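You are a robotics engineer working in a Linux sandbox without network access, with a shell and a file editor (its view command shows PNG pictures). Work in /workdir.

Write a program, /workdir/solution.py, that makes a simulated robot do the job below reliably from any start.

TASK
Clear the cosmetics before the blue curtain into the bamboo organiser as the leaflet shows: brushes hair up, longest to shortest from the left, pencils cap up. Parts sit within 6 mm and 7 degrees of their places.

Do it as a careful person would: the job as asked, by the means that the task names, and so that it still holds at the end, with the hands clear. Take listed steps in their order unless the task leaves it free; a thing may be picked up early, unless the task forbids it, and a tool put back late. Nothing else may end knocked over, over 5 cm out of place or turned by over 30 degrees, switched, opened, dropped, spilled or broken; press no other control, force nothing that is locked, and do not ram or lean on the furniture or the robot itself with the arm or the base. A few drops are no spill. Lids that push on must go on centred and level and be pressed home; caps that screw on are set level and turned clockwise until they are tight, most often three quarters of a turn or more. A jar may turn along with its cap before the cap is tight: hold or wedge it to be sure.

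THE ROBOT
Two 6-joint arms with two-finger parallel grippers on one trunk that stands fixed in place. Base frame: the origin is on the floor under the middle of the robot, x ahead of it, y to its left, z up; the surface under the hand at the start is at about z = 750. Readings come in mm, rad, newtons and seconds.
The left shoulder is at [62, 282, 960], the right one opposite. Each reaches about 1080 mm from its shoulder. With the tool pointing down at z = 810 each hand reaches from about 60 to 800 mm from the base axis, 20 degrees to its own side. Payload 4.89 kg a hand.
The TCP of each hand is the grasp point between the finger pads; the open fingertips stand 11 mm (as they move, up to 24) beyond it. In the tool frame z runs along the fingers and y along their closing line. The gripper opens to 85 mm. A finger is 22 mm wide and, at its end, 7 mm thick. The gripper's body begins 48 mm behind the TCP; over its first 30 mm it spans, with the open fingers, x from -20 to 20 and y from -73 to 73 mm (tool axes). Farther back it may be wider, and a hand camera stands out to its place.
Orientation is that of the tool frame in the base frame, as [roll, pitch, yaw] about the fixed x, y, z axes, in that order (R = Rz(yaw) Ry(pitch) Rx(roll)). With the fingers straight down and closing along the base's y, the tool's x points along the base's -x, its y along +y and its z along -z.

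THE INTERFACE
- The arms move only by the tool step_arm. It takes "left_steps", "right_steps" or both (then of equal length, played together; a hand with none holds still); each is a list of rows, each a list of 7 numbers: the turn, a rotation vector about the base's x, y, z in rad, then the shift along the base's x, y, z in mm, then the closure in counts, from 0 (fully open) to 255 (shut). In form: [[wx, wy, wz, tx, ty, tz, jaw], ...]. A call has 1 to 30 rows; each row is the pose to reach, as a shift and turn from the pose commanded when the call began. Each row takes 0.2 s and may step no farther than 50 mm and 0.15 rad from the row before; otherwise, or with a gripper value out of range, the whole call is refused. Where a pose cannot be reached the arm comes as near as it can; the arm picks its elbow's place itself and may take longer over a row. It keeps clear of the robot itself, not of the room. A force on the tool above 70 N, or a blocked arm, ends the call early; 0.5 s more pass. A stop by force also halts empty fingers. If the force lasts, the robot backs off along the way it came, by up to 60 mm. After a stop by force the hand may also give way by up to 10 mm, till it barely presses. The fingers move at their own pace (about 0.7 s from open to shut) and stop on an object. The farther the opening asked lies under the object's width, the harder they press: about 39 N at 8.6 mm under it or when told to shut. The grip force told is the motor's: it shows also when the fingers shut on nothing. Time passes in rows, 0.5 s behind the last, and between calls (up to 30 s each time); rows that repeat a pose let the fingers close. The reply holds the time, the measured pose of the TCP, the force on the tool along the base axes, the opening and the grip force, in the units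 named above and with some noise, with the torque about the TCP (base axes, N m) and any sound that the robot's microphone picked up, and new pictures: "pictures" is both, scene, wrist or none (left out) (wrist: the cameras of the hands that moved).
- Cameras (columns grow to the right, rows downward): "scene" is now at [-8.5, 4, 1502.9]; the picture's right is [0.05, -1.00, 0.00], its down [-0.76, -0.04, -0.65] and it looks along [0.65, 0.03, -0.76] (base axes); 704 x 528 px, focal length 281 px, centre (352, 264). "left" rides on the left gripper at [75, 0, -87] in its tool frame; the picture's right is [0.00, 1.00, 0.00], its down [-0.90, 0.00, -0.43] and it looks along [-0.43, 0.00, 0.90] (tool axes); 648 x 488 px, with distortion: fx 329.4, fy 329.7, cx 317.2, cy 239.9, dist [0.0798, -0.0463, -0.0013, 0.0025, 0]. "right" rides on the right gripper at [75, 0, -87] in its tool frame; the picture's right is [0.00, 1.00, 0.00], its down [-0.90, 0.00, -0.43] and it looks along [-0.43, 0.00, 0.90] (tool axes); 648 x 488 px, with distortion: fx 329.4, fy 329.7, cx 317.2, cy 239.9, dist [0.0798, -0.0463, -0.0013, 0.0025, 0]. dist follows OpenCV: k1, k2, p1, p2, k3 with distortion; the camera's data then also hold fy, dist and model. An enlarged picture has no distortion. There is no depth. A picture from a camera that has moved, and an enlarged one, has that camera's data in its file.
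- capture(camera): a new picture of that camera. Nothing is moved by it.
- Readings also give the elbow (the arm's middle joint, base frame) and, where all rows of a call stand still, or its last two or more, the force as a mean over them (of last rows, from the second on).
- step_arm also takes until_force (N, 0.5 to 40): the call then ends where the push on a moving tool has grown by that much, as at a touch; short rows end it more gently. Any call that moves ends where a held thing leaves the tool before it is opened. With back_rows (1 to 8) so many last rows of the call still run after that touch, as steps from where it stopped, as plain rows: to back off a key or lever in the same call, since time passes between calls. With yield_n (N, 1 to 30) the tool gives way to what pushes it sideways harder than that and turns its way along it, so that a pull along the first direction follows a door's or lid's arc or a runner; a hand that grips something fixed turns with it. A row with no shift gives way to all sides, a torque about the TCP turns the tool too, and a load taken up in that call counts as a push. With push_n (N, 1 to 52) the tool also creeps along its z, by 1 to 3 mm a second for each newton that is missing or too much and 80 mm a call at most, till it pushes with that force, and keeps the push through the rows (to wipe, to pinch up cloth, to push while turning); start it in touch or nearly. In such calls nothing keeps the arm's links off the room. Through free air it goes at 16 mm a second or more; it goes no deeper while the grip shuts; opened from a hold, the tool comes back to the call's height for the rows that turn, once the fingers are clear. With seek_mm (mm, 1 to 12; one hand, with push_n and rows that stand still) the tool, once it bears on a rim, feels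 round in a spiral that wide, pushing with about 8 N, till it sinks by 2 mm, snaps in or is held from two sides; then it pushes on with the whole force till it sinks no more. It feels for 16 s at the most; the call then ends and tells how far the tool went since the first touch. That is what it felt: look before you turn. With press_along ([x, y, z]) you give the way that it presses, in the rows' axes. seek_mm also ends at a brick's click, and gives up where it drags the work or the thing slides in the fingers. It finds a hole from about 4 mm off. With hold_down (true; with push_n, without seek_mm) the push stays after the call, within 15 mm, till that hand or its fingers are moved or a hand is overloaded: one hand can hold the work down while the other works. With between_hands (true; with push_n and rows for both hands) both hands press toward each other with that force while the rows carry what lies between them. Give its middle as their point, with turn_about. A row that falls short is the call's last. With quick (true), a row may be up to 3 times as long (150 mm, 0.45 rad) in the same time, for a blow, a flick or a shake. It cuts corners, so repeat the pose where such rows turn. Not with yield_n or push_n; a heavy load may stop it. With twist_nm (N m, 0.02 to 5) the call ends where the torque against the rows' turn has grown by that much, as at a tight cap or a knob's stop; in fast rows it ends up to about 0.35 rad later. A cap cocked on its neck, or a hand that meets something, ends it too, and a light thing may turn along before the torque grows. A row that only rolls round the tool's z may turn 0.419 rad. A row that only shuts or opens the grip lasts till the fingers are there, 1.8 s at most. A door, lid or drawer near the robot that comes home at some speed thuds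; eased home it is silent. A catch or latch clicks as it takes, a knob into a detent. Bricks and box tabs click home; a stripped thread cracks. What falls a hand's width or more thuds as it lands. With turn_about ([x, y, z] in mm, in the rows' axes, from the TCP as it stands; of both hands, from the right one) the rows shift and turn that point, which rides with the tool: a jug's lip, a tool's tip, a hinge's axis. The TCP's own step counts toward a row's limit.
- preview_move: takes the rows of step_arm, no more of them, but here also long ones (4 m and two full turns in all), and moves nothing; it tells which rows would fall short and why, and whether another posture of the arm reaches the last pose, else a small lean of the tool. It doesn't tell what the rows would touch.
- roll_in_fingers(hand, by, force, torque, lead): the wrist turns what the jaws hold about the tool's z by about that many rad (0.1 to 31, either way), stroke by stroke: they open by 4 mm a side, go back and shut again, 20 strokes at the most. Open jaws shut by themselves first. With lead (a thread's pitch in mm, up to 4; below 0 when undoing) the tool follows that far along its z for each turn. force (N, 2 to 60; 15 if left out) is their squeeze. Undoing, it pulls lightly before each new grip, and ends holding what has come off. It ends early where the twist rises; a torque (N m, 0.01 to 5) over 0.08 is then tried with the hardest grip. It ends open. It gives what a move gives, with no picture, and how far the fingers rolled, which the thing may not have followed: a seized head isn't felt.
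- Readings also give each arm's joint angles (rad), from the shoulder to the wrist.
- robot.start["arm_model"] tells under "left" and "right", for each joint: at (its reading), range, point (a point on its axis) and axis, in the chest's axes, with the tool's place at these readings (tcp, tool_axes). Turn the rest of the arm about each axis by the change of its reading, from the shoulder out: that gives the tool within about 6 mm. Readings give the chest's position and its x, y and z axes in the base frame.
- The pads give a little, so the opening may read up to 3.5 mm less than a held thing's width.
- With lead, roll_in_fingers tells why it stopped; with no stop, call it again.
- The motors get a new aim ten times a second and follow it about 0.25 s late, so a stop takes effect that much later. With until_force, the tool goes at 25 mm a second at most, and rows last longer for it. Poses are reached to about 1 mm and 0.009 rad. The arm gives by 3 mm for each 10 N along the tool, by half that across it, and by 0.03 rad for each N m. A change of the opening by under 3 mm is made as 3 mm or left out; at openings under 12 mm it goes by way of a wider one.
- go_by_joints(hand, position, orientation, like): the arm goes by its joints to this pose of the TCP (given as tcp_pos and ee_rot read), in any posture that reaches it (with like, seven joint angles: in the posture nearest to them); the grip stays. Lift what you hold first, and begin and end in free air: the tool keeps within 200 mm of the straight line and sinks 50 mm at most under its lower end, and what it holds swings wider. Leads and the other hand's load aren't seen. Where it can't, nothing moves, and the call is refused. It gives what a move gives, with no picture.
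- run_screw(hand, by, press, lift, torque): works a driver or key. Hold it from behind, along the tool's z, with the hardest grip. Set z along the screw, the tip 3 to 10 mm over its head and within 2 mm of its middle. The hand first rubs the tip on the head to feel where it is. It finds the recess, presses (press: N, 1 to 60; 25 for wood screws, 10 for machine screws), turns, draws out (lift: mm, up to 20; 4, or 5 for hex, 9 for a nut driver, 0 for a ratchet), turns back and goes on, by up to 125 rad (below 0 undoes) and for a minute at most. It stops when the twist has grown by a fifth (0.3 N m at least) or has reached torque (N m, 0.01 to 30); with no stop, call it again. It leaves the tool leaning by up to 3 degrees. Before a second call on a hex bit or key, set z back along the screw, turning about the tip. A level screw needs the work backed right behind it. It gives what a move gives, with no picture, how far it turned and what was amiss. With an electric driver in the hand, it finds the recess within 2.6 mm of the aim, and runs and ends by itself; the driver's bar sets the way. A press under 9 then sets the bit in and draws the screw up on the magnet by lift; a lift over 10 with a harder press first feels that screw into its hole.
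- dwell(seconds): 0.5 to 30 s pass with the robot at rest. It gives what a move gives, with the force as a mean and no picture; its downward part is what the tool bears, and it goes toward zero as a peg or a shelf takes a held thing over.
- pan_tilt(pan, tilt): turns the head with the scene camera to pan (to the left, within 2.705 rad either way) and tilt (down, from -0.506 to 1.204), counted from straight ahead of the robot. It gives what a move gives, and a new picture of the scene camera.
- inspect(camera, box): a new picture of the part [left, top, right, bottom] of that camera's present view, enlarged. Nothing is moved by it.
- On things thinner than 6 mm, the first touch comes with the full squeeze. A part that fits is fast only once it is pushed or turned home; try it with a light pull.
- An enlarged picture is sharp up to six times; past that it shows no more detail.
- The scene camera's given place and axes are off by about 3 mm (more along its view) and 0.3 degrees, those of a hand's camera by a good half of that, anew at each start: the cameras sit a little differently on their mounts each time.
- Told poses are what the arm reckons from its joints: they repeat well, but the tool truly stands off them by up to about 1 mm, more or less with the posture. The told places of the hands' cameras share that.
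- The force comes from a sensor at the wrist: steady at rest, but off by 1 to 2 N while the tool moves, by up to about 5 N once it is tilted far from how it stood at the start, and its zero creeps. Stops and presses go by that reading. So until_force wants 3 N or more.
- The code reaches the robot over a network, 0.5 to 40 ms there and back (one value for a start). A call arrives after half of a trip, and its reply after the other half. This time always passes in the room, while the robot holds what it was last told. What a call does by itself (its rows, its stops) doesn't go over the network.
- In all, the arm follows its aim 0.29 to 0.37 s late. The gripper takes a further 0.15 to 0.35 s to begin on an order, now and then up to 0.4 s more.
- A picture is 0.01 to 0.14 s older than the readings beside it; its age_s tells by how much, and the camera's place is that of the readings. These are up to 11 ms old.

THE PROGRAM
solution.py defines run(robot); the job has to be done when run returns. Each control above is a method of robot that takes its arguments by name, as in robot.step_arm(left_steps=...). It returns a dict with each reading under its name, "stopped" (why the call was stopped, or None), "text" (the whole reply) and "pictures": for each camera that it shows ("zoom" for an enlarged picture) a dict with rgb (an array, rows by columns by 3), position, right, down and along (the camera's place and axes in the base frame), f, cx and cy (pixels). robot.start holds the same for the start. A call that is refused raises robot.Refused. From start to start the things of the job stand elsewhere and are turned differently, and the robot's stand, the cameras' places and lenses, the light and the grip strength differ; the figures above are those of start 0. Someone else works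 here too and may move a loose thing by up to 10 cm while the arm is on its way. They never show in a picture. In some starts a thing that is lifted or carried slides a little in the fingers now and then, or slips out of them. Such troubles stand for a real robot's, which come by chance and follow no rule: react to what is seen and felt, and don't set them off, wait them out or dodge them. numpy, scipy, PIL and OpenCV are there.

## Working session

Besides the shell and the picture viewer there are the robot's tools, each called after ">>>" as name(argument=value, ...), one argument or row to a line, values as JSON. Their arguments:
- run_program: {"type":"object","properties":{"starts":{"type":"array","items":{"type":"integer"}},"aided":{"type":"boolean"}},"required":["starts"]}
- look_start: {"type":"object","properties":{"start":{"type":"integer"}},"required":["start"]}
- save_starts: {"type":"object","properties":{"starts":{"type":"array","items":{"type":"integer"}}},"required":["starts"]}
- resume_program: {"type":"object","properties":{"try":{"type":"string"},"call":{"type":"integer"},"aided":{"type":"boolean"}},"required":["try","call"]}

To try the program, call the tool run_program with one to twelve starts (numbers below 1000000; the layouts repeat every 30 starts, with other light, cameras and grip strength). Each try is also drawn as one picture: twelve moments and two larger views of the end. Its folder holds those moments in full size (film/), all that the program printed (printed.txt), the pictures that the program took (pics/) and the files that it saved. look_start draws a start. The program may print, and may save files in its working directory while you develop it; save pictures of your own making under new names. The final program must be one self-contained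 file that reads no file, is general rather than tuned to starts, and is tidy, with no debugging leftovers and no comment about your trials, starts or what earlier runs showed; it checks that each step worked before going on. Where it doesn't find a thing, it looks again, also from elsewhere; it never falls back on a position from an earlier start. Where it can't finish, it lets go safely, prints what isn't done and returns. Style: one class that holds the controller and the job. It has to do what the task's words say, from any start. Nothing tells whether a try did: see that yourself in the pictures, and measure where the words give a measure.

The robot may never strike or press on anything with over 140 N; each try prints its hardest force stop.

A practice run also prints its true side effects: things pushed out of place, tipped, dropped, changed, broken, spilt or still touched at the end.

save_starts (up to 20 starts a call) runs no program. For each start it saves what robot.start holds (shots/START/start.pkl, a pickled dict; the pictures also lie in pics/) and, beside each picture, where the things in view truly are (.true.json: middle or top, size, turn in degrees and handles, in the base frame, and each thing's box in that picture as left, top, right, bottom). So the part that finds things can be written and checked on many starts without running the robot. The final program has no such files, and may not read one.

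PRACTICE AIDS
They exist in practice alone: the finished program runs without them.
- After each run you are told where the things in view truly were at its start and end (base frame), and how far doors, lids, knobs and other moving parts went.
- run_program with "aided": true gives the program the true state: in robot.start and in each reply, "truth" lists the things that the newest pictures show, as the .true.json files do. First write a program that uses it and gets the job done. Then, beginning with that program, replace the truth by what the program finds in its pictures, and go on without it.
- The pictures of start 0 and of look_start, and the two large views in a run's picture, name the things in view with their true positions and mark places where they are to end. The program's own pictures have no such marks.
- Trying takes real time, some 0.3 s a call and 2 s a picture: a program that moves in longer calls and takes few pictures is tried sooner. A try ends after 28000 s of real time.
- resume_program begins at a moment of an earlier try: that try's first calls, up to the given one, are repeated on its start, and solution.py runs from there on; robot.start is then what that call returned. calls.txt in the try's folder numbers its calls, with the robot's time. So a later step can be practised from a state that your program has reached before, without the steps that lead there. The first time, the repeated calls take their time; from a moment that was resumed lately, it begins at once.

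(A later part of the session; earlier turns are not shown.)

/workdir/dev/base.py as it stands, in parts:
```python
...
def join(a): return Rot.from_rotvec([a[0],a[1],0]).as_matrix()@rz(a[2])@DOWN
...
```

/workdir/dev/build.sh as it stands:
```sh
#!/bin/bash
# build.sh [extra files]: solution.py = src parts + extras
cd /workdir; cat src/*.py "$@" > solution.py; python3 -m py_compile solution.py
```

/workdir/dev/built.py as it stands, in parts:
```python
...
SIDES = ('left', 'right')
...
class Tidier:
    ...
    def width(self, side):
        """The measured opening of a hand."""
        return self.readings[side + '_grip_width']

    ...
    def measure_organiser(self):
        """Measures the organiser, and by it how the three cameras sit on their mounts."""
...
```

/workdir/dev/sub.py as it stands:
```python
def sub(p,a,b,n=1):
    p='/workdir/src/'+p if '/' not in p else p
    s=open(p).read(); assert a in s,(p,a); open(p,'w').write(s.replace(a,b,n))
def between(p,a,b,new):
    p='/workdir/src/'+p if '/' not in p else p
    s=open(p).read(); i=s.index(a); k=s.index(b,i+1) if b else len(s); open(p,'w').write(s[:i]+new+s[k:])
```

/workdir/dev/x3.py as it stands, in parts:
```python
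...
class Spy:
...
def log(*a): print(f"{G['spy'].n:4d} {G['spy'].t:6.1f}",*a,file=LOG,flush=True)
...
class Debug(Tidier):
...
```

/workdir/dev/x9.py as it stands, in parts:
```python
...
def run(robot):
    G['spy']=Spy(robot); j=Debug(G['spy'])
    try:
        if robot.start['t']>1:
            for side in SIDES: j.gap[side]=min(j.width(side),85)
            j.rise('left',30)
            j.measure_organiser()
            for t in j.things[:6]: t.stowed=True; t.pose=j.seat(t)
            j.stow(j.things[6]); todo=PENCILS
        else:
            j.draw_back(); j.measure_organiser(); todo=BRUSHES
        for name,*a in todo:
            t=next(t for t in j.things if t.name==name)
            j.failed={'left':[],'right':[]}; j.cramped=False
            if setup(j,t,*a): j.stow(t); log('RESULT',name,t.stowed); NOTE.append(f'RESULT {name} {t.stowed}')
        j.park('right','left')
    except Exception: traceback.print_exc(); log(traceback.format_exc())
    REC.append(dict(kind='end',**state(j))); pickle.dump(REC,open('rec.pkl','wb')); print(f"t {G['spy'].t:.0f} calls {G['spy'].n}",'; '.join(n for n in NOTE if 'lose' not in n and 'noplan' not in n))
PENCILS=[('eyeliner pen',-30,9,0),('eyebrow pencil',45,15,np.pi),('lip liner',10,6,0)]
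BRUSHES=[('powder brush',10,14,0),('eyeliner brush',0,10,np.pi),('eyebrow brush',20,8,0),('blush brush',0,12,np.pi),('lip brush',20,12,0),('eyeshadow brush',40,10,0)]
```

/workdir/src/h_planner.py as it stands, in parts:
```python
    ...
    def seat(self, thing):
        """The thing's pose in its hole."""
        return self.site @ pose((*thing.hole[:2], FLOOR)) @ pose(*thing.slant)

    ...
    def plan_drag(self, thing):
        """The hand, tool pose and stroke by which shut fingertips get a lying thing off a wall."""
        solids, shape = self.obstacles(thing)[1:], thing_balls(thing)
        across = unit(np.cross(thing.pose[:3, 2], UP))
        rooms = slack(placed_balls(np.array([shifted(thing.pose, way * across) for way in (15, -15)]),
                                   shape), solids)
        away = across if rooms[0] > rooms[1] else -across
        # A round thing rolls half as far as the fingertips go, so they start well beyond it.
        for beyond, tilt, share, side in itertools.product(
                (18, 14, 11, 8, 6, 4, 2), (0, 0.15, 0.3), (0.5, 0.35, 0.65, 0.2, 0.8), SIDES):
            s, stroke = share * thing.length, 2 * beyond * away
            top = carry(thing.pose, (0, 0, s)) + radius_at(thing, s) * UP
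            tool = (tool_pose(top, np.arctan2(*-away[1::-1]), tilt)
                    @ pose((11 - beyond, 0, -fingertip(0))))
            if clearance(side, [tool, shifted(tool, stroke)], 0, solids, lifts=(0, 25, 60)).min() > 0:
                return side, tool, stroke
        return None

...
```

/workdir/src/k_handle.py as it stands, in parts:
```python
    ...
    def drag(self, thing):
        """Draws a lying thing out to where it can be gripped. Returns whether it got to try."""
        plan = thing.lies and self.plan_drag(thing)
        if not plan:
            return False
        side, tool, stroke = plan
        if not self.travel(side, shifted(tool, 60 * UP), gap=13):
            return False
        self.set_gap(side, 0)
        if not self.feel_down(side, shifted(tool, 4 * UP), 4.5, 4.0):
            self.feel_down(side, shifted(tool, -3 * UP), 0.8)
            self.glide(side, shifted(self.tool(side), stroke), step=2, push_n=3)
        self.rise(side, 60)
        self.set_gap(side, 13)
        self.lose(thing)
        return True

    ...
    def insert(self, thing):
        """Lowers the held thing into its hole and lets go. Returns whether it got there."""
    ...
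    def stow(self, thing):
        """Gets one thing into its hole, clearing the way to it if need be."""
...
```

```bash
cd /workdir; for r in 3 17; do grep -E "DRAGPLAN|PLAN|SETUP [a-z]* brush|RESULT|GRASP.*False|INSERT.*False|missing \['|HELD|PUT_ASIDE|stop" runs/039_start$r/log.txt | grep -v "changed by as mu" | grep -v "> None"| sed 's/array//g' | cut -c1-170 ; echo; done
```

```text
  26   38.0 SETUP powder brush 10 14 0
 144  235.7 DRAGPLAN powder brush at [  14.4 -184.1  757.3] heading -7 ('left', ([721.4, 231. , 790.5,  82.8,   8.5,   0. ]), ([ -4.2, -35.7,   0. ])) 0.0s
 158  265.9 DRAGPLAN powder brush at [  13.7 -195.1  757.3] heading -11 ('left', ([666.9, 230.1, 787.9,  78.7,  -0. ,   0. ]), ([ -6.8, -35.4,   0. ])) 0.0s
 172  297.0 PLAN powder brush -> ('powder brush', 'left', 'room 6.3 gap 23', ([668.2, 186.5, 777.2, -11.2, -20.5,   0. ]), None) 0.0s
 213  374.7 RESULT powder brush True
 213  374.7 SETUP eyeliner brush 0 10 3.141592653589793
 217  384.6 GRASP eyeliner brush False w 85.2 85.2
 254  465.6 PLAN eyeliner brush -> ('eyeliner brush', 'left', 'room 0.9 gap 13', ([630. , 225.5, 774.9,  -1.4,  -0. ,   0. ]), ([662. , 148.2, 752.6])) 1.3s
 270  491.7 PLAN eyeliner brush -> ('eyeliner brush', 'left', 'room 8.0 gap 16', ([ 654.2,  143.7,  777.2, -149.2,  -28.5,    0. ]), None) 0.0s
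 295  543.9 RESULT eyeliner brush True
 295  543.9 SETUP eyebrow brush 20 8 0
 327  605.4 DRAGPLAN eyebrow brush at [  15.8 -178.3  755.8] heading 1 ('left', ([617.2, 228.8, 783.5,  90.9,  17.1,  -0. ]), ([  0.4, -16. ,   0. ])) 0.1s
 342  640.8 DRAGPLAN eyebrow brush at [  16.3 -186.8  755.8] heading 2 ('left', ([642.7, 233.7, 785.5,  91.4,  -0. ,   0. ]), ([  0.9, -28. ,   0. ])) 0.0s
 357  678.3 PLAN eyebrow brush -> ('eyebrow brush', 'left', 'room 8.0 gap 21', ([634. , 203.1, 774.9,   1.7,   0. ,   0. ]), ([662. , 148.2, 755.6])) 0.2s
 373  702.1 PLAN eyebrow brush -> ('eyebrow brush', 'left', 'room 7.2 gap 21', ([667.3, 148.2, 777.2,   0. , -28.5,   0. ]), None) 0.0s
 393  740.0 RESULT eyebrow brush True
 393  740.0 SETUP blush brush 0 12 3.141592653589793
 428  819.0 DRAGPLAN blush brush at [   1.3 -182.2  757.2] heading -177 ('left', ([604.7, 233.1, 792.2,  92.4,  17.1,   0. ]), ([  1.8, -36. ,  -0. ])) 0.0s
 443  856.9 DRAGPLAN blush brush at [   1.9 -186.   757.2] heading -177 ('left', ([605. , 233.3, 792. ,  92.3,   8.6,   0. ]), ([  1.7, -36. ,  -0. ])) 0.0s
 458  895.4 PLAN blush brush -> ('blush brush', 'left', 'room 8.0 gap 25', ([630.7, 204.7, 774.9,   2.6,  -0. ,  -0. ]), ([662. , 148.2, 757. ])) 0.2s
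 474  920.1 PLAN blush brush -> ('blush brush', 'left', 'room 8.0 gap 25', ([ 651.5,  142.2,  777.2, -149.2,  -28.5,    0. ]), None) 0.1s
 495  963.9 RESULT blush brush True
 495  963.9 SETUP lip brush 20 12 0
 527 1026.4 DRAGPLAN lip brush at [  20.3 -190.9  753.6] heading -1 ('left', ([672.3, 230.7, 781.8,  88.5,   8.6,   0. ]), ([ -0.7, -36. ,   0. ])) 0.0s
 541 1058.3 PLAN lip brush -> ('lip brush', 'left', 'room 8.0 gap 17', ([628.6, 215.5, 777.1,  -4.8,  17.1,  -0. ]), ([642. , 148.2, 753.4])) 0.1s
 557 1083.8 PLAN lip brush -> ('lip brush', 'left', 'room 8.0 gap 17', ([659.4, 148.2, 777.2,   0. , -28.5,   0. ]), None) 0.1s
 576 1118.3 RESULT lip brush True
 576 1118.3 SETUP eyeshadow brush 40 10 0
 609 1183.6 DRAGPLAN eyeshadow brush at [  48.4 -180.1  755. ] heading -6 ('left', ([739. , 230.3, 783.4,  83.3,   8.6,  -0. ]), ([ -2.4, -21.9,   0. ])) 0.1s
 623 1217.7 PLAN eyeshadow brush -> ('eyeshadow brush', 'left', 'room 5.0 gap 20', ([742.8, 198.4, 777.9, -11.5,  -8.5,   6.8]), ([622. , 123.2, 754.8])) 0.2s
 639 1243.0 PLAN eyeshadow brush -> ('eyeshadow brush', 'left', 'room 8.0 gap 20', ([645.1, 136.6, 777.2,  29.8, -28.5,   0. ]), None) 0.2s
 658 1276.5 RESULT eyeshadow brush True

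  27   38.7 SETUP powder brush 10 14 0
 146  230.3 DRAGPLAN powder brush at [  14.9 -184.1  757.3] heading -7 ('left', ([731.5, 277.7, 790.5,  82.6,   8.5,   0. ]), ([ -4.4, -35.7,   0. ])) 0.0s
 160  260.4 DRAGPLAN powder brush at [  16.  -183.5  757.3] heading -6 ('left', ([732.3, 275.5, 790.7,  83.6,  17.1,  -0. ]), ([ -3.7, -35.8,   0. ])) 0.0s
 174  290.0 DRAGPLAN powder brush at [  16.2 -183.1  757.3] heading -5 ('left', ([732.5, 276.1, 789.9,  84.1,   8.6,   0. ]), ([ -2.7, -27.9,   0. ])) 0.1s
 188  319.2 DRAGPLAN powder brush at [  16.7 -182.8  757.3] heading -5 ('left', ([733.1, 277.1, 789.9,  84.8,   8.6,   0. ]), ([ -2.3, -27.9,   0. ])) 0.1s
 202  348.1 DRAGPLAN powder brush at [  16.6 -188.   757.3] heading -7 ('left', ([705.9, 277.3, 789.5,  83. ,   8.6,   0. ]), ([ -4.1, -35.8,   0. ])) 0.0s
 216  378.2 DRAGPLAN powder brush at [  15.9 -193.2  757.3] heading -9 ('left', ([678.4, 278.9, 787.9,  81. ,  -0. ,   0. ]), ([ -5.4, -35.6,   0. ])) 0.0s
 230  408.4 PLAN powder brush -> ('powder brush', 'left', 'room 6.0 gap 23', ([696.9, 232.6, 777.2,  -8.8, -20.5,   0. ]), None) 0.0s
 271  483.6 RESULT powder brush True
 271  483.6 SETUP eyeliner brush 0 10 3.141592653589793
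 304  542.4 PLAN eyeliner brush -> ('eyeliner brush', 'left', 'room 3.4 gap 16', ([638.9, 268.7, 774.9,  -0. ,   0. ,   0. ]), ([691.4, 220. , 752.6])) 0.1s
 320  566.4 PLAN eyeliner brush -> ('eyeliner brush', 'left', 'room 8.0 gap 16', ([683.6, 224.5, 777.2, 149.2, -28.5,   0. ]), None) 0.0s
 345  614.8 RESULT eyeliner brush True
 345  614.8 SETUP eyebrow brush 20 8 0
 377  675.5 DRAGPLAN eyebrow brush at [  16.6 -177.7  755.8] heading 2 ('left', ([627.7, 275.9, 783.5,  91.2,  17.1,   0. ]), ([  0.5, -16. ,   0. ])) 0.1s
 391  707.6 DRAGPLAN eyebrow brush at [  17.  -186.6  755.8] heading 2 ('left', ([653. , 280.7, 785.5,  91.4,  -0. ,   0. ]), ([  0.9, -28. ,   0. ])) 0.0s
 405  741.0 PLAN eyebrow brush -> ('eyebrow brush', 'left', 'room 6.9 gap 21', ([645.4, 250.1, 774.9,   1.7,  -0. ,   0. ]), ([671.4, 220. , 755.6])) 0.2s
 421  764.5 PLAN eyebrow brush -> ('eyebrow brush', 'left', 'room 5.8 gap 21', ([676.7, 220. , 777.2,   0. , -28.5,   0. ]), None) 0.0s
 441  802.0 RESULT eyebrow brush True
 441  802.0 SETUP blush brush 0 12 3.141592653589793
 476  880.8 DRAGPLAN blush brush at [  -3.  -181.9  757.2] heading -176 ('left', ([610. , 279.7, 792.2,  93.2,  17.1,  -0. ]), ([  2.3, -35.9,  -0. ])) 0.0s
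 491  917.3 DRAGPLAN blush brush at [  -1.1 -182.6  757.2] heading -177 ('left', ([611.8, 279.6, 792.2,  92.5,  17.1,  -0. ]), ([  1.9, -36. ,  -0. ])) 0.0s
 506  952.9 DRAGPLAN blush brush at [   0.9 -182.5  757.2] heading -179 ('left', ([613.8, 281.3, 792.2,  90.7,  17.1,   0. ]), ([  0.7, -36. ,  -0. ])) 0.0s
 520  988.1 DRAGPLAN blush brush at [   3.3 -188.   757.2] heading -180 ('left', ([616.1, 280.2, 792. ,  89.8,   8.6,  -0. ]), ([  0.2, -36. ,  -0. ])) 0.0s
 534 1023.0 PLAN blush brush -> ('blush brush', 'left', 'room 5.9 gap 25', ([654.9, 244.1, 774.9,   0.6,   0. ,  -0. ]), ([751.4, 195. , 757. ])) 0.2s
 550 1047.5 PLAN blush brush -> ('blush brush', 'left', 'room 8.0 gap 25', ([740.9, 201. , 777.2, 149.2, -28.5,   0. ]), None) 0.2s
 571 1088.6 RESULT blush brush True
 571 1088.6 SETUP lip brush 20 12 0
 605 1150.6 DRAGPLAN lip brush at [  20.7 -190.4  753.6] heading -1 ('left', ([682.2, 278.1, 781.8,  88.3,   8.5,   0. ]), ([ -0.8, -36. ,   0. ])) 0.0s
 619 1181.1 PLAN lip brush -> ('lip brush', 'left', 'room 8.0 gap 17', ([638.2, 262.5, 777.1,  -5.1,  17.1,  -0. ]), ([651.4, 220. , 753.4])) 0.1s
 635 1204.5 PLAN lip brush -> ('lip brush', 'left', 'room 8.0 gap 17', ([668.9, 220. , 777.2,   0. , -28.5,   0. ]), None) 0.2s
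 654 1238.7 RESULT lip brush True
 654 1238.7 SETUP eyeshadow brush 40 10 0
 686 1298.8 DRAGPLAN eyeshadow brush at [  47.  -180.2  755. ] heading -7 ('left', ([747.1, 276.9, 783.4,  83. ,   8.5,   0. ]), ([ -2.5, -21.9,   0. ])) 0.1s
 700 1330.7 DRAGPLAN eyeshadow brush at [  46.6 -188.1  755. ] heading -7 ('left', ([728. , 277.8, 784.5,  82.1,   8.5,  -0. ]), ([ -4.7, -35.7,   0. ])) 0.0s
 714 1363.7 DRAGPLAN eyeshadow brush at [  45.1 -202.6  755. ] heading -10 ('left', ([707.8, 269.4, 783.6,  79.8,  -0. ,   0. ]), ([ -6.1, -35.5,   0. ])) 0.0s
 728 1397.3 PLAN eyeshadow brush -> ('eyeshadow brush', 'left', 'room 6.0 gap 20', ([719. , 224.5, 777.2,  -9.8, -20.5,   0. ]), None) 0.2s
 747 1432.9 RESULT eyeshadow brush True
```

```bash
cd /workdir; awk '$1>=146 && $1<=216' runs/039_start17/log.txt | grep -E "DRAG|feel|stop|fit_resting" | sed 's/array//g' | cut -c1-190 | head -60; awk '$1>=476 && $1<=492' runs/039_start17/log.txt | grep -E "DRAG|feel|stop|fit_resting" | sed 's/array//g' | cut -c1-190; sed -n 146,156p runs/039_start17/calls.txt
```

```text
 146  230.3    fit_resting powder brush (1.5, False) d [-0.   0.5 -0.7] score 0.80 share 0.96 true-est [-0.4 -0.1 -0.1] tilt 87 yaw 173.0
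 146  230.3    fit_resting powder brush (7, False) d [-0.   0.5 -0.7] score 0.80 share 0.96 true-est [-0.4 -0.1 -0.1] tilt 87 yaw 173.0
 146  230.3 DRAGPLAN powder brush at [  14.9 -184.1  757.3] heading -7 ('left', ([731.5, 277.7, 790.5,  82.6,   8.5,   0. ]), ([ -4.4, -35.7,   0. ])) 0.0s
 149  242.7    feel (4.5, 4.0) False left to go [ 0.6  0.5 -0.2] F [-0.7  0.   1.3]
 150  244.8    stop stopped in row 8 (left hand): the force on the tool changed by as much [] [731.6 278.  791.6] [-0.2 -0.1  1.4] 0.0
 150  244.8    feel (0.8,) True left to go [0.1 0.3 4.1] F [-0.2 -0.1  1.4]
 153  251.7 DRAG powder brush True w 12.7 85.2
 159  260.4    fit_resting powder brush (8, True) d [-0.  -0.  -0.5] score 0.82 share 0.98 true-est [-0.7  0.7 -0.1] tilt 87 yaw 174.0
 160  260.4    fit_resting powder brush (1.5, False) d [-0.   0.3 -0.2] score 0.80 share 1.00 true-est [-0.5  0.4 -0.1] tilt 87 yaw 174.0
 160  260.4    fit_resting powder brush (7, False) d [-0.   0.3 -0.2] score 0.80 share 1.00 true-est [-0.5  0.4 -0.1] tilt 87 yaw 174.0
 160  260.4 DRAGPLAN powder brush at [  16.  -183.5  757.3] heading -6 ('left', ([732.3, 275.5, 790.7,  83.6,  17.1,  -0. ]), ([ -3.7, -35.8,   0. ])) 0.0s
 163  272.6    feel (4.5, 4.0) False left to go [-0.4 -0.9  0.2] F [-0.5  0.8  0.9]
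 164  274.7    stop stopped in row 8 (left hand): the force on the tool changed by as much [] [732.9 275.7 792.2] [-0.5  0.6  1.3] 0.0
 164  274.7    feel (0.8,) True left to go [0.6 0.2 4.5] F [-0.5  0.6  1.3]
 167  281.3 DRAG powder brush True w 12.7 85.2
 173  290.0    fit_resting powder brush (8, True) d [-0.   0.  -0.2] score 0.83 share 0.96 true-est [ 0.2  0.5 -0.1] tilt 87 yaw 174.0
 174  290.0    fit_resting powder brush (1.5, False) d [-0.   0.5 -0.1] score 0.81 share 1.00 true-est [ 0.3 -0.1 -0.1] tilt 87 yaw 174.0
 174  290.0    fit_resting powder brush (7, False) d [-0.   0.5 -0.1] score 0.81 share 1.00 true-est [ 0.3 -0.1 -0.1] tilt 87 yaw 174.0
 174  290.0 DRAGPLAN powder brush at [  16.2 -183.1  757.3] heading -5 ('left', ([732.5, 276.1, 789.9,  84.1,   8.6,   0. ]), ([ -2.7, -27.9,   0. ])) 0.1s
 177  302.6    feel (4.5, 4.0) False left to go [0.3 0.5 0. ] F [-0.2  0.   0.9]
 178  304.6    stop stopped in row 8 (left hand): the force on the tool changed by as much [] [731.7 275.2 790.5] [0.1 0.3 0.4] 0.0
 178  304.6    feel (0.8,) True left to go [-0.8 -0.9  3.6] F [0.1 0.3 0.4]
 181  310.5 DRAG powder brush True w 12.7 85.2
 187  319.2    fit_resting powder brush (8, True) d [-0.1 -0.4 -1.6] score 0.83 share 1.00 true-est [ 0.1  0.1 -0.1] tilt 87 yaw 175.0
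 188  319.2    fit_resting powder brush (1.5, False) d [0.  0.5 0.3] score 0.80 share 1.00 true-est [-0.2 -0.3 -0.1] tilt 87 yaw 175.0
 188  319.2    fit_resting powder brush (7, False) d [0.  0.5 0.3] score 0.80 share 1.00 true-est [-0.2 -0.3 -0.1] tilt 87 yaw 175.0
 188  319.2 DRAGPLAN powder brush at [  16.7 -182.8  757.3] heading -5 ('left', ([733.1, 277.1, 789.9,  84.8,   8.6,   0. ]), ([ -2.3, -27.9,   0. ])) 0.1s
 191  331.6    feel (4.5, 4.0) False left to go [ 0.1 -0.1  0. ] F [-0.1  0.3  1. ]
 192  333.7    stop stopped in row 8 (left hand): the force on the tool changed by as much [] [732.9 277.4 790.8] [-0.4  1.2  1. ] 0.0
 192  333.7    feel (0.8,) True left to go [-0.2  0.3  3.9] F [-0.4  1.2  1. ]
 195  339.5 DRAG powder brush True w 12.7 85.2
 201  348.1    fit_resting powder brush (8, True) d [-0.   0.  -0.5] score 0.83 share 1.00 true-est [-0.1  0.  -0.1] tilt 87 yaw -99.0
 202  348.1    fit_resting powder brush (1.5, False) d [-0.   0.2 -0. ] score 0.80 share 1.00 true-est [-0.1 -0.2 -0.1] tilt 87 yaw -99.0
 202  348.1    fit_resting powder brush (7, False) d [-0.   0.2 -0. ] score 0.80 share 1.00 true-est [-0.1 -0.2 -0.1] tilt 87 yaw -99.0
 202  348.1 DRAGPLAN powder brush at [  16.6 -188.   757.3] heading -7 ('left', ([705.9, 277.3, 789.5,  83. ,   8.6,   0. ]), ([ -4.1, -35.8,   0. ])) 0.0s
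 205  360.4    feel (4.5, 4.0) False left to go [ 0.  -0.  -0.3] F [0.1 0.  0.7]
 206  362.8    stop stopped in row 9 (left hand): the force on the tool changed by as much [] [705.9 277.  789.3] [-0.4  0.4  1.1] 0.0
 206  362.8    feel (0.8,) True left to go [ 0.  -0.3  2.8] F [-0.4  0.4  1.1]
 209  369.4 DRAG powder brush True w 12.7 85.2
 215  378.2    fit_resting powder brush (8, True) d [-0.   0.2 -0.2] score 0.83 share 1.00 true-est [ 0.5  0.  -0.1] tilt 87 yaw -99.0
 216  378.2    fit_resting powder brush (1.5, False) d [-0.  -0.  -0.1] score 0.81 share 1.00 true-est [ 0.6 -0.  -0.1] tilt 87 yaw -99.0
 216  378.2    fit_resting powder brush (7, False) d [-0.  -0.  -0.1] score 0.81 share 1.00 true-est [ 0.6 -0.  -0.1] tilt 87 yaw -99.0
 216  378.2 DRAGPLAN powder brush at [  15.9 -193.2  757.3] heading -9 ('left', ([678.4, 278.9, 787.9,  81. ,  -0. ,   0. ]), ([ -5.4, -35.6,   0. ])) 0.0s
 476  880.8    fit_resting blush brush (1.5, False) d [-0.  -0.4 -0.4] score 0.80 share 0.94 true-est [ 1.6 -0.3  0. ] tilt 89 yaw 4.0
 476  880.8    fit_resting blush brush (7, False) d [-0.  -0.4 -0.4] score 0.80 share 0.94 true-est [ 1.6 -0.3  0. ] tilt 89 yaw 4.0
 476  880.8 DRAGPLAN blush brush at [  -3.  -181.9  757.2] heading -176 ('left', ([610. , 279.7, 792.2,  93.2,  17.1,  -0. ]), ([  2.3, -35.9,  -0. ])) 0.0s
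 480  899.1    feel (4.5, 4.0) False left to go [ 0.1 -0.2  0.3] F [-0.7  1.   0.5]
 481  901.6    stop stopped in row 10 (left hand): the force on the tool changed by as muc [] [609.7 279.6 791.9] [-0.6  0.3  1. ] 0.0
 481  901.6    feel (0.8,) True left to go [-0.3 -0.1  2.7] F [-0.6  0.3  1. ]
 484  908.3 DRAG blush brush True w 12.7 25.2
 490  917.3    fit_resting blush brush (8, True) d [-0.   0.2 -0.5] score 0.81 share 0.99 true-est [1.7 1.1 0. ] tilt 89 yaw 3.0
 491  917.3    fit_resting blush brush (1.5, False) d [-0.  -0.6 -0.1] score 0.81 share 1.00 true-est [1.7 0.4 0. ] tilt 89 yaw 3.0
 491  917.3    fit_resting blush brush (7, False) d [-0.  -0.6 -0.1] score 0.81 share 1.00 true-est [1.7 0.4 0. ] tilt 89 yaw 3.0
 491  917.3 DRAGPLAN blush brush at [  -1.1 -182.6  757.2] heading -177 ('left', ([611.8, 279.6, 792.2,  92.5,  17.1,  -0. ]), ([  1.9, -36. ,  -0. ])) 0.0s
146 230.3 s inspect
147 238.3 s step_arm
148 239.5 s step_arm
149 242.7 s step_arm
150 244.8 s step_arm
151 249.0 s step_arm
152 250.2 s step_arm
153 251.7 s step_arm
154 255.9 s step_arm
155 255.9 s capture
156 255.9 s inspect
```

```bash
cd /workdir; python3 - <<'E'
import sys; sys.path.insert(0,'dev')
from sub import sub
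sub('src/k_handle.py','step=2, push_n=3)','step=2, push_n=7)')
sub('src/h_planner.py','(0.5, 0.35, 0.65, 0.2, 0.8)','(0.5, 0.35, 0.65, 0.2, 0.74)')
E
cat > dev/x10.py <<'E'

def run(robot):
    G['spy']=Spy(robot); j=Debug(G['spy'])
    try:
        for side in SIDES: j.gap[side]=min(j.width(side),85)
        j.measure_organiser()
        for t in j.things[:(0 if robot.start['t']<400 else 3)]: t.stowed=True; t.pose=j.seat(t)
        t=next(t for t in j.things if not t.stowed); t.lean=None
        j.stow(t); NOTE.append(f'RESULT {t.name} {t.stowed}')
    except Exception: traceback.print_exc(); log(traceback.format_exc())
    print(f"t {G['spy'].t:.0f} calls {G['spy'].n}",'; '.join(n for n in NOTE if 'noplan' not in n)); print(''.join(l for l in open('log.txt') if 'DRAGPLAN' in l).replace('array',''))
E
dev/build.sh dev/x3.py dev/x9.py dev/x10.py
```

```text
(no output)
```

>>> resume_program(
  try="039_start17",
  call=146,
  aided=true,
)

```text
start 17: the program ran to its end; ended at 403 s after 109 calls; force stops 0; side effects: none; picture: runs/040_start17/film.png
truly, at the start (base frame, mm): bamboo organiser middle [662.0, 465.0, 783.0], turned -90.0 degrees; face cream jar middle [796.0, 30.0, 770.0], turned -70.0 degrees; cleansing balm jar middle [798.0, -44.0, 767.0], turned -90.0 degrees; face powder jar middle [776.0, -116.0, 769.0], turned -100.0 degrees; foundation bottle middle [792.0, 82.0, 777.0], turned -84.0 degrees; toner bottle middle [699.0, -269.0, 827.0], turned 27.0 degrees; lotion pump bottle middle [821.0, -286.0, 822.0], turned -74.0 degrees; lip balm middle [699.0, 135.0, 757.0], turned -174.0 degrees; eyeliner pen middle [601.0, -20.0, 754.0], turned -38.0 degrees; eyebrow pencil middle [745.0, 264.0, 755.0], turned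 63.0 degrees; lip liner middle [671.0, 90.0, 754.0], turned -173.0 degrees; powder brush middle [687.0, -20.0, 757.0], turned 113.0 degrees; eyeliner brush middle [704.0, 183.0, 753.0], turned -37.0 degrees; eyebrow brush middle [749.0, 119.0, 756.0], turned -85.0 degrees; blush brush middle [781.0, -179.0, 757.0], turned 160.0 degrees; lip brush middle [704.0, -174.0, 753.0], turned 161.0 degrees
truly, at the end (base frame, mm): bamboo organiser middle [662.0, 465.0, 783.0], turned -90.0 degrees; face cream jar middle [796.0, 30.0, 770.0], turned -70.0 degrees; cleansing balm jar middle [798.0, -44.0, 767.0], turned -90.0 degrees; face powder jar middle [776.0, -116.0, 769.0], turned -100.0 degrees; foundation bottle middle [792.0, 82.0, 777.0], turned -84.0 degrees; toner bottle middle [699.0, -269.0, 827.0], turned 27.0 degrees; lotion pump bottle middle [821.0, -286.0, 822.0], turned -74.0 degrees; lip balm middle [699.0, 135.0, 757.0], turned -174.0 degrees; eyeliner pen middle [601.0, -20.0, 754.0], turned -38.0 degrees; eyebrow pencil middle [635.0, -105.0, 755.0], turned 87.0 degrees; lip liner middle [671.0, 90.0, 754.0], turned -173.0 degrees; powder brush middle [744.0, 470.0, 847.0], turned -90.0 degrees; eyeliner brush middle [612.0, 69.0, 753.0], turned -60.0 degrees; eyebrow brush middle [749.0, 118.0, 756.0], turned 5.0 degrees; blush brush middle [781.0, -179.0, 757.0], turned 160.0 degrees; lip brush middle [704.0, -174.0, 753.0], turned 161.0 degrees
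t 403 calls 109 lose powder brush@68; lose powder brush@82; RESULT powder brush True
  60  301.0 DRAGPLAN powder brush at [  15.  -184.   757.3] heading -7 ('left', ([719.9, 275.1, 790.2,  82.4,  17.1,   0. ]), ([ -4.5, -35.7,   0. ])) 0.0s
  75  334.5 DRAGPLAN powder brush at [  14.  -195.9  757.3] heading -12 ('left', ([676.6, 276.1, 787.9,  78. ,  -0. ,   0. ]), ([ -7.3, -35.3,   0. ])) 0.0s
```

>>> resume_program(
  try="039_start17",
  call=476,
  aided=true,
)

```text
start 17: the program ran to its end; ended at 1266 s after 262 calls; force stops 0; side effects: none; picture: runs/041_start17/film.png
truly, at the start (base frame, mm): bamboo organiser middle [662.0, 465.0, 783.0], turned -90.0 degrees; face cream jar middle [796.0, 30.0, 770.0], turned -70.0 degrees; cleansing balm jar middle [798.0, -44.0, 767.0], turned -90.0 degrees; face powder jar middle [776.0, -116.0, 769.0], turned -100.0 degrees; foundation bottle middle [792.0, 82.0, 777.0], turned -84.0 degrees; toner bottle middle [699.0, -269.0, 827.0], turned 27.0 degrees; lotion pump bottle middle [821.0, -286.0, 822.0], turned -74.0 degrees; lip balm middle [699.0, 135.0, 757.0], turned -174.0 degrees; eyeliner pen middle [601.0, -20.0, 754.0], turned -38.0 degrees; eyebrow pencil middle [745.0, 264.0, 755.0], turned 63.0 degrees; lip liner middle [671.0, 90.0, 754.0], turned -173.0 degrees; powder brush middle [687.0, -20.0, 757.0], turned 113.0 degrees; eyeliner brush middle [704.0, 183.0, 753.0], turned -37.0 degrees; eyebrow brush middle [749.0, 119.0, 756.0], turned -85.0 degrees; blush brush middle [781.0, -179.0, 757.0], turned 160.0 degrees; lip brush middle [704.0, -174.0, 753.0], turned 161.0 degrees
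truly, at the end (base frame, mm): bamboo organiser middle [662.0, 465.0, 783.0], turned -90.0 degrees; face cream jar middle [796.0, 30.0, 770.0], turned -70.0 degrees; cleansing balm jar middle [798.0, -44.0, 767.0], turned -90.0 degrees; face powder jar middle [776.0, -116.0, 769.0], turned -100.0 degrees; foundation bottle middle [792.0, 82.0, 777.0], turned -84.0 degrees; lotion pump bottle middle [821.0, -286.0, 822.0], turned -74.0 degrees; lip balm middle [699.0, 135.0, 757.0], turned -174.0 degrees; eyeliner pen middle [601.0, -20.0, 754.0], turned -38.0 degrees; lip liner middle [671.0, 90.0, 754.0], turned -173.0 degrees; powder brush middle [745.0, 470.0, 847.0], turned -90.0 degrees; eyeliner brush middle [743.0, 435.0, 842.0], turned -81.0 degrees; eyebrow brush middle [679.0, 289.0, 756.0], turned 0.0 degrees; blush brush middle [661.0, 266.0, 757.0], turned 6.0 degrees; eyeshadow brush middle [632.0, 171.0, 755.0], turned 180.0 degrees; pencil drawer middle [600.0, 291.0, 691.0], slid to 68.0 (shut 0.0, open 190.0); lip balm cap middle [723.0, 139.0, 757.0], turned -169.0 degrees
truly, parts that move: pencil drawer slides from 0 (shut) to 190 (open) mm: 68 at the start, 68 to 68 on the way, 68 at the end
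t 1266 calls 262 grasp blush brush failed@67; grasp blush brush failed@81; grasp blush brush failed@99; grasp blush brush failed@118; grasp blush brush failed@137; grasp blush brush failed@154; grasp blush brush failed@171; grasp blush brush failed@187; grasp blush brush failed@205; grasp blush brush failed@224; grasp blush brush failed@243; grasp blush brush failed@262; RESULT blush brush False
```

```bash
cd /workdir; awk '$1>=20 && $1<=100' runs/041_start17/log.txt | grep -E "PLAN|feel|stop|blush|GRASP|search" | sed 's/array//g' | cut -c1-200 | head -50
```

```text
  29  913.6 search 1 found ['blush brush', 'lip brush', 'eyeshadow brush', 'lip balm', 'eyeliner pen', 'eyebrow pencil', 'lip liner', 'toner bottle', 'lotion pump bottle', 'face cream jar', 'cleansing
  31  921.3    fit_resting blush brush (8, True) d [-0.  -0.2 -0.5] score 0.83 share 1.00 true-est [1.7 0.5 0. ] tilt 89 yaw 6.0
  32  921.3    fit_resting blush brush (1.5, False) d [ 0.  -0.1  0.2] score 0.82 share 1.00 true-est [1.9 0.4 0. ] tilt 89 yaw 6.0
  32  921.3    fit_resting blush brush (7, False) d [ 0.  -0.1  0.2] score 0.82 share 1.00 true-est [1.9 0.4 0. ] tilt 89 yaw 6.0
  57  941.8 PLAN blush brush -> ('blush brush', 'left', 'room 5.2 gap 25', ([622.3, 261.7, 774.9,   6. ,   0. ,  -0. ]), ([751.5, 195. , 757. ])) 0.2s
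  60  950.1    fit_resting blush brush (8, False) d [-0.   0.1  0. ] score 0.82 share 1.00 true-est [1.9 0.5 0. ] tilt 89 yaw 6.0
  61  950.1    fit_resting blush brush (1.5, False) d [-0.  -0.1 -0.4] score 0.79 share 1.00 true-est [1.6 0.4 0. ] tilt 89 yaw 6.0
  61  950.1    fit_resting blush brush (7, False) d [-0.  -0.1 -0.4] score 0.79 share 1.00 true-est [1.6 0.4 0. ] tilt 89 yaw 6.0
  64  956.3    feel (4.5, 4.0) False left to go [-0.  -0.   0.6] F [-0.4  0.5  2.1]
  65  957.6    stop stopped in row 4 (left hand): the force on the tool changed by as much [] [622.6 261.4 778.2] [0.6 0.1 0.8] 24.7
  65  957.6    feel (0.8,) True left to go [-0.  -0.3  7.3] F [0.6 0.1 0.8]
  67  959.7 GRASP blush brush False w 25.2 85.2
  71  963.5 search 1 found [] missing []
  73  967.0    fit_resting blush brush (8, True) d [0.  0.  0.5] score 0.83 share 1.00 true-est [2.  0.5 0. ] tilt 89 yaw 6.0
  74  967.0    fit_resting blush brush (1.5, False) d [-0.  -0.2 -0. ] score 0.82 share 1.00 true-est [2.  0.3 0. ] tilt 89 yaw 6.0
  74  967.0    fit_resting blush brush (7, False) d [ 0.  -0.3  0.1] score 0.82 share 1.00 true-est [2.1 0.2 0. ] tilt 89 yaw 6.0
  74  967.0 PLAN blush brush -> ('blush brush', 'left', 'room 4.9 gap 25', ([622.1, 262. , 774.9,   5.9,   0. ,  -0. ]), ([751.5, 195. , 757. ])) 0.2s
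  76  970.0    fit_resting blush brush (8, False) d [-0.   0.3 -0.4] score 0.83 share 1.00 true-est [1.7 0.4 0. ] tilt 89 yaw 6.0
  77  970.0    fit_resting blush brush (1.5, False) d [-0.   0.  -0.5] score 0.79 share 1.00 true-est [1.2 0.4 0. ] tilt 89 yaw 6.0
  77  970.0    fit_resting blush brush (7, False) d [-0.   0.  -0.5] score 0.79 share 1.00 true-est [1.2 0.4 0. ] tilt 89 yaw 6.0
  80  976.5    stop stopped in row 16 (left hand): the force on the tool changed by as muc [] [622.6 261.9 779.1] [0.6 1.2 1.1] 25.2
  80  976.5    feel (4.5, 4.0) True left to go [-0.4  0.2  1.2] F [0.6 1.2 1.1]
  81  977.8 GRASP blush brush False w 25.2 85.2
  85  981.6 search 1 found [] missing []
  87  985.1    fit_resting blush brush (8, True) d [0.  0.2 0.5] score 0.82 share 1.00 true-est [1.7 0.7 0. ] tilt 89 yaw 6.0
  88  985.1    fit_resting blush brush (1.5, False) d [ 0.  -0.4  0.2] score 0.82 share 1.00 true-est [1.9 0.3 0. ] tilt 89 yaw 6.0
  88  985.1    fit_resting blush brush (7, False) d [ 0.  -0.4  0.3] score 0.82 share 1.00 true-est [2.  0.3 0. ] tilt 89 yaw 6.0
  88  985.1 PLAN blush brush -> ('blush brush', 'right', 'room 5.1 gap 25', ([ 622.2,  261.8,  774.9, -173. ,    0. ,   -0. ]), ([651.5,  45. , 757. ])) 0.3s
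  92  996.9    fit_resting blush brush (8, False) d [ 0.  -0.   5.5] score 0.76 share 0.90 true-est [7.5 0.9 0. ] tilt 89 yaw 6.0
  93  996.9    fit_resting blush brush (1.5, False) d [0.  0.1 0.3] score 0.73 share 0.91 true-est [7.7 1.  0. ] tilt 89 yaw 6.0
  93  996.9    fit_resting blush brush (7, False) d [0.  0.3 0.3] score 0.73 share 0.91 true-est [7.7 1.2 0. ] tilt 89 yaw 6.0
  96 1003.0    feel (4.5, 4.0) False left to go [0.6 0.4 0.4] F [ 0.5 -0.8  1.6]
  97 1004.2    stop stopped in row 3 (right hand): the force on the tool changed by as muc [] [616.6 261.3 777.9] [ 0.5 -1.4  1.6] 24.7
  97 1004.2    feel (0.8,) True left to go [0.1 0.3 7. ] F [ 0.5 -1.4  1.6]
  99 1006.3 GRASP blush brush False w 85.2 24.7
```

View /workdir/runs/041_start17/film.png

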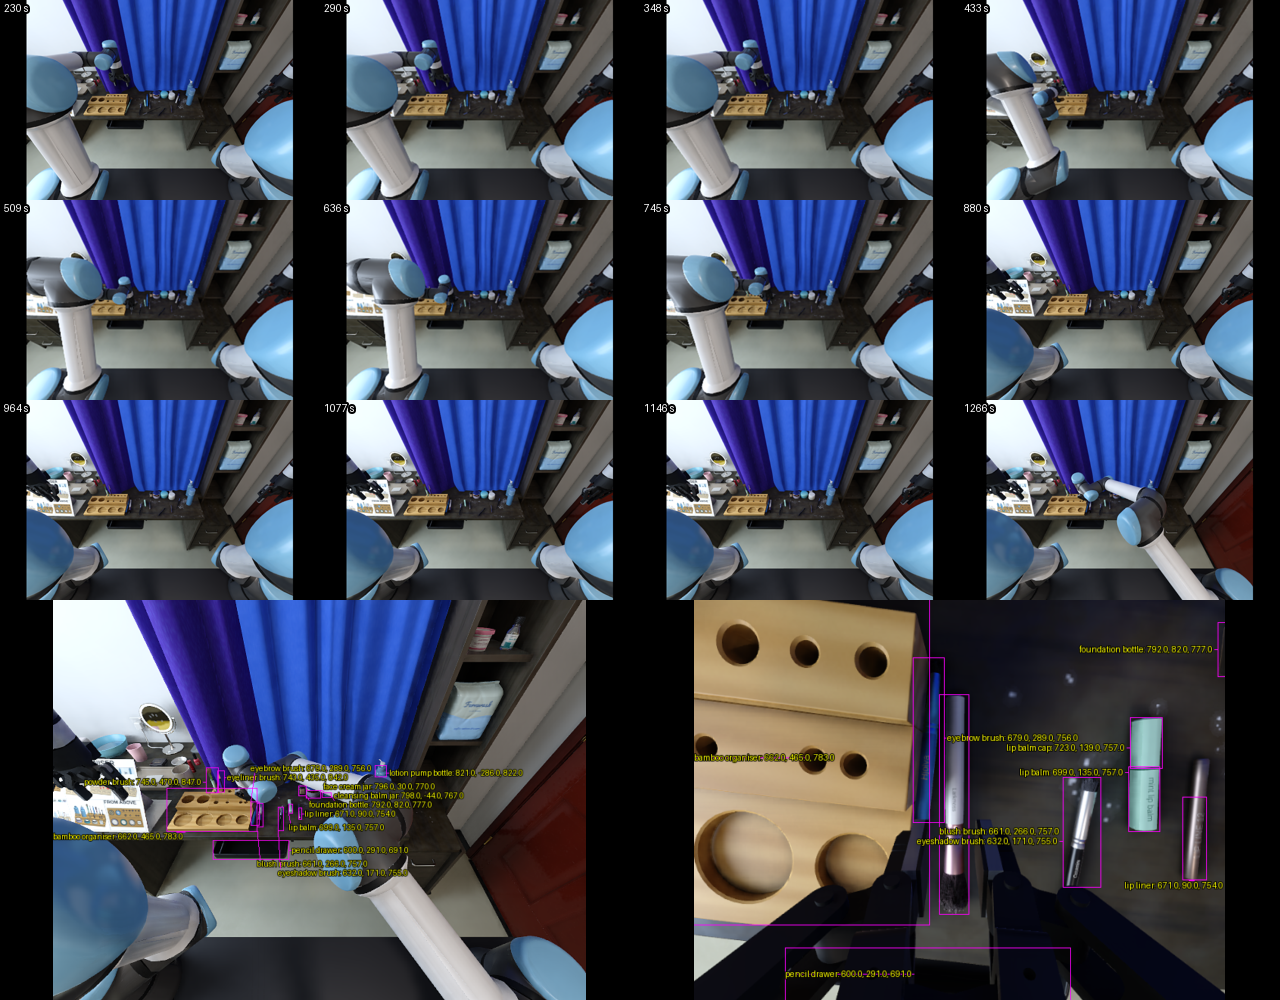

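```bash
cd /workdir; python3 - <<'E'
import sys; sys.path.insert(0,'dev')
from sub import sub
sub('dev/x9.py',"BRUSHES=[('powder brush',10,14,0),('eyeliner brush',0,10,np.pi),('eyebrow brush',20,8,0),('blush brush',0,12,np.pi),('lip brush',20,12,0),('eyeshadow brush',40,10,0)]",
"BRUSHES=[('powder brush',0,11,np.pi),('eyeliner brush',10,3,0),('eyebrow brush',0,6,np.pi),('blush brush',0,10,np.pi),('lip brush',10,4,np.pi),('eyeshadow brush',20,5,np.pi),('lip balm',45,7,0),('lip liner',55,5,np.pi)]")
sub('dev/x9.py',"""'; '.join(n for n in NOTE if 'lose' not in n and 'noplan' not in n))""","""'; '.join(n for n in NOTE if 'lose' not in n and 'noplan' not in n)); print(''.join(l for l in open('log.txt') if 'DRAGPLAN' in l).replace('array',''))""")
E
dev/build.sh dev/x3.py dev/x9.py
```

```text
(no output)
```

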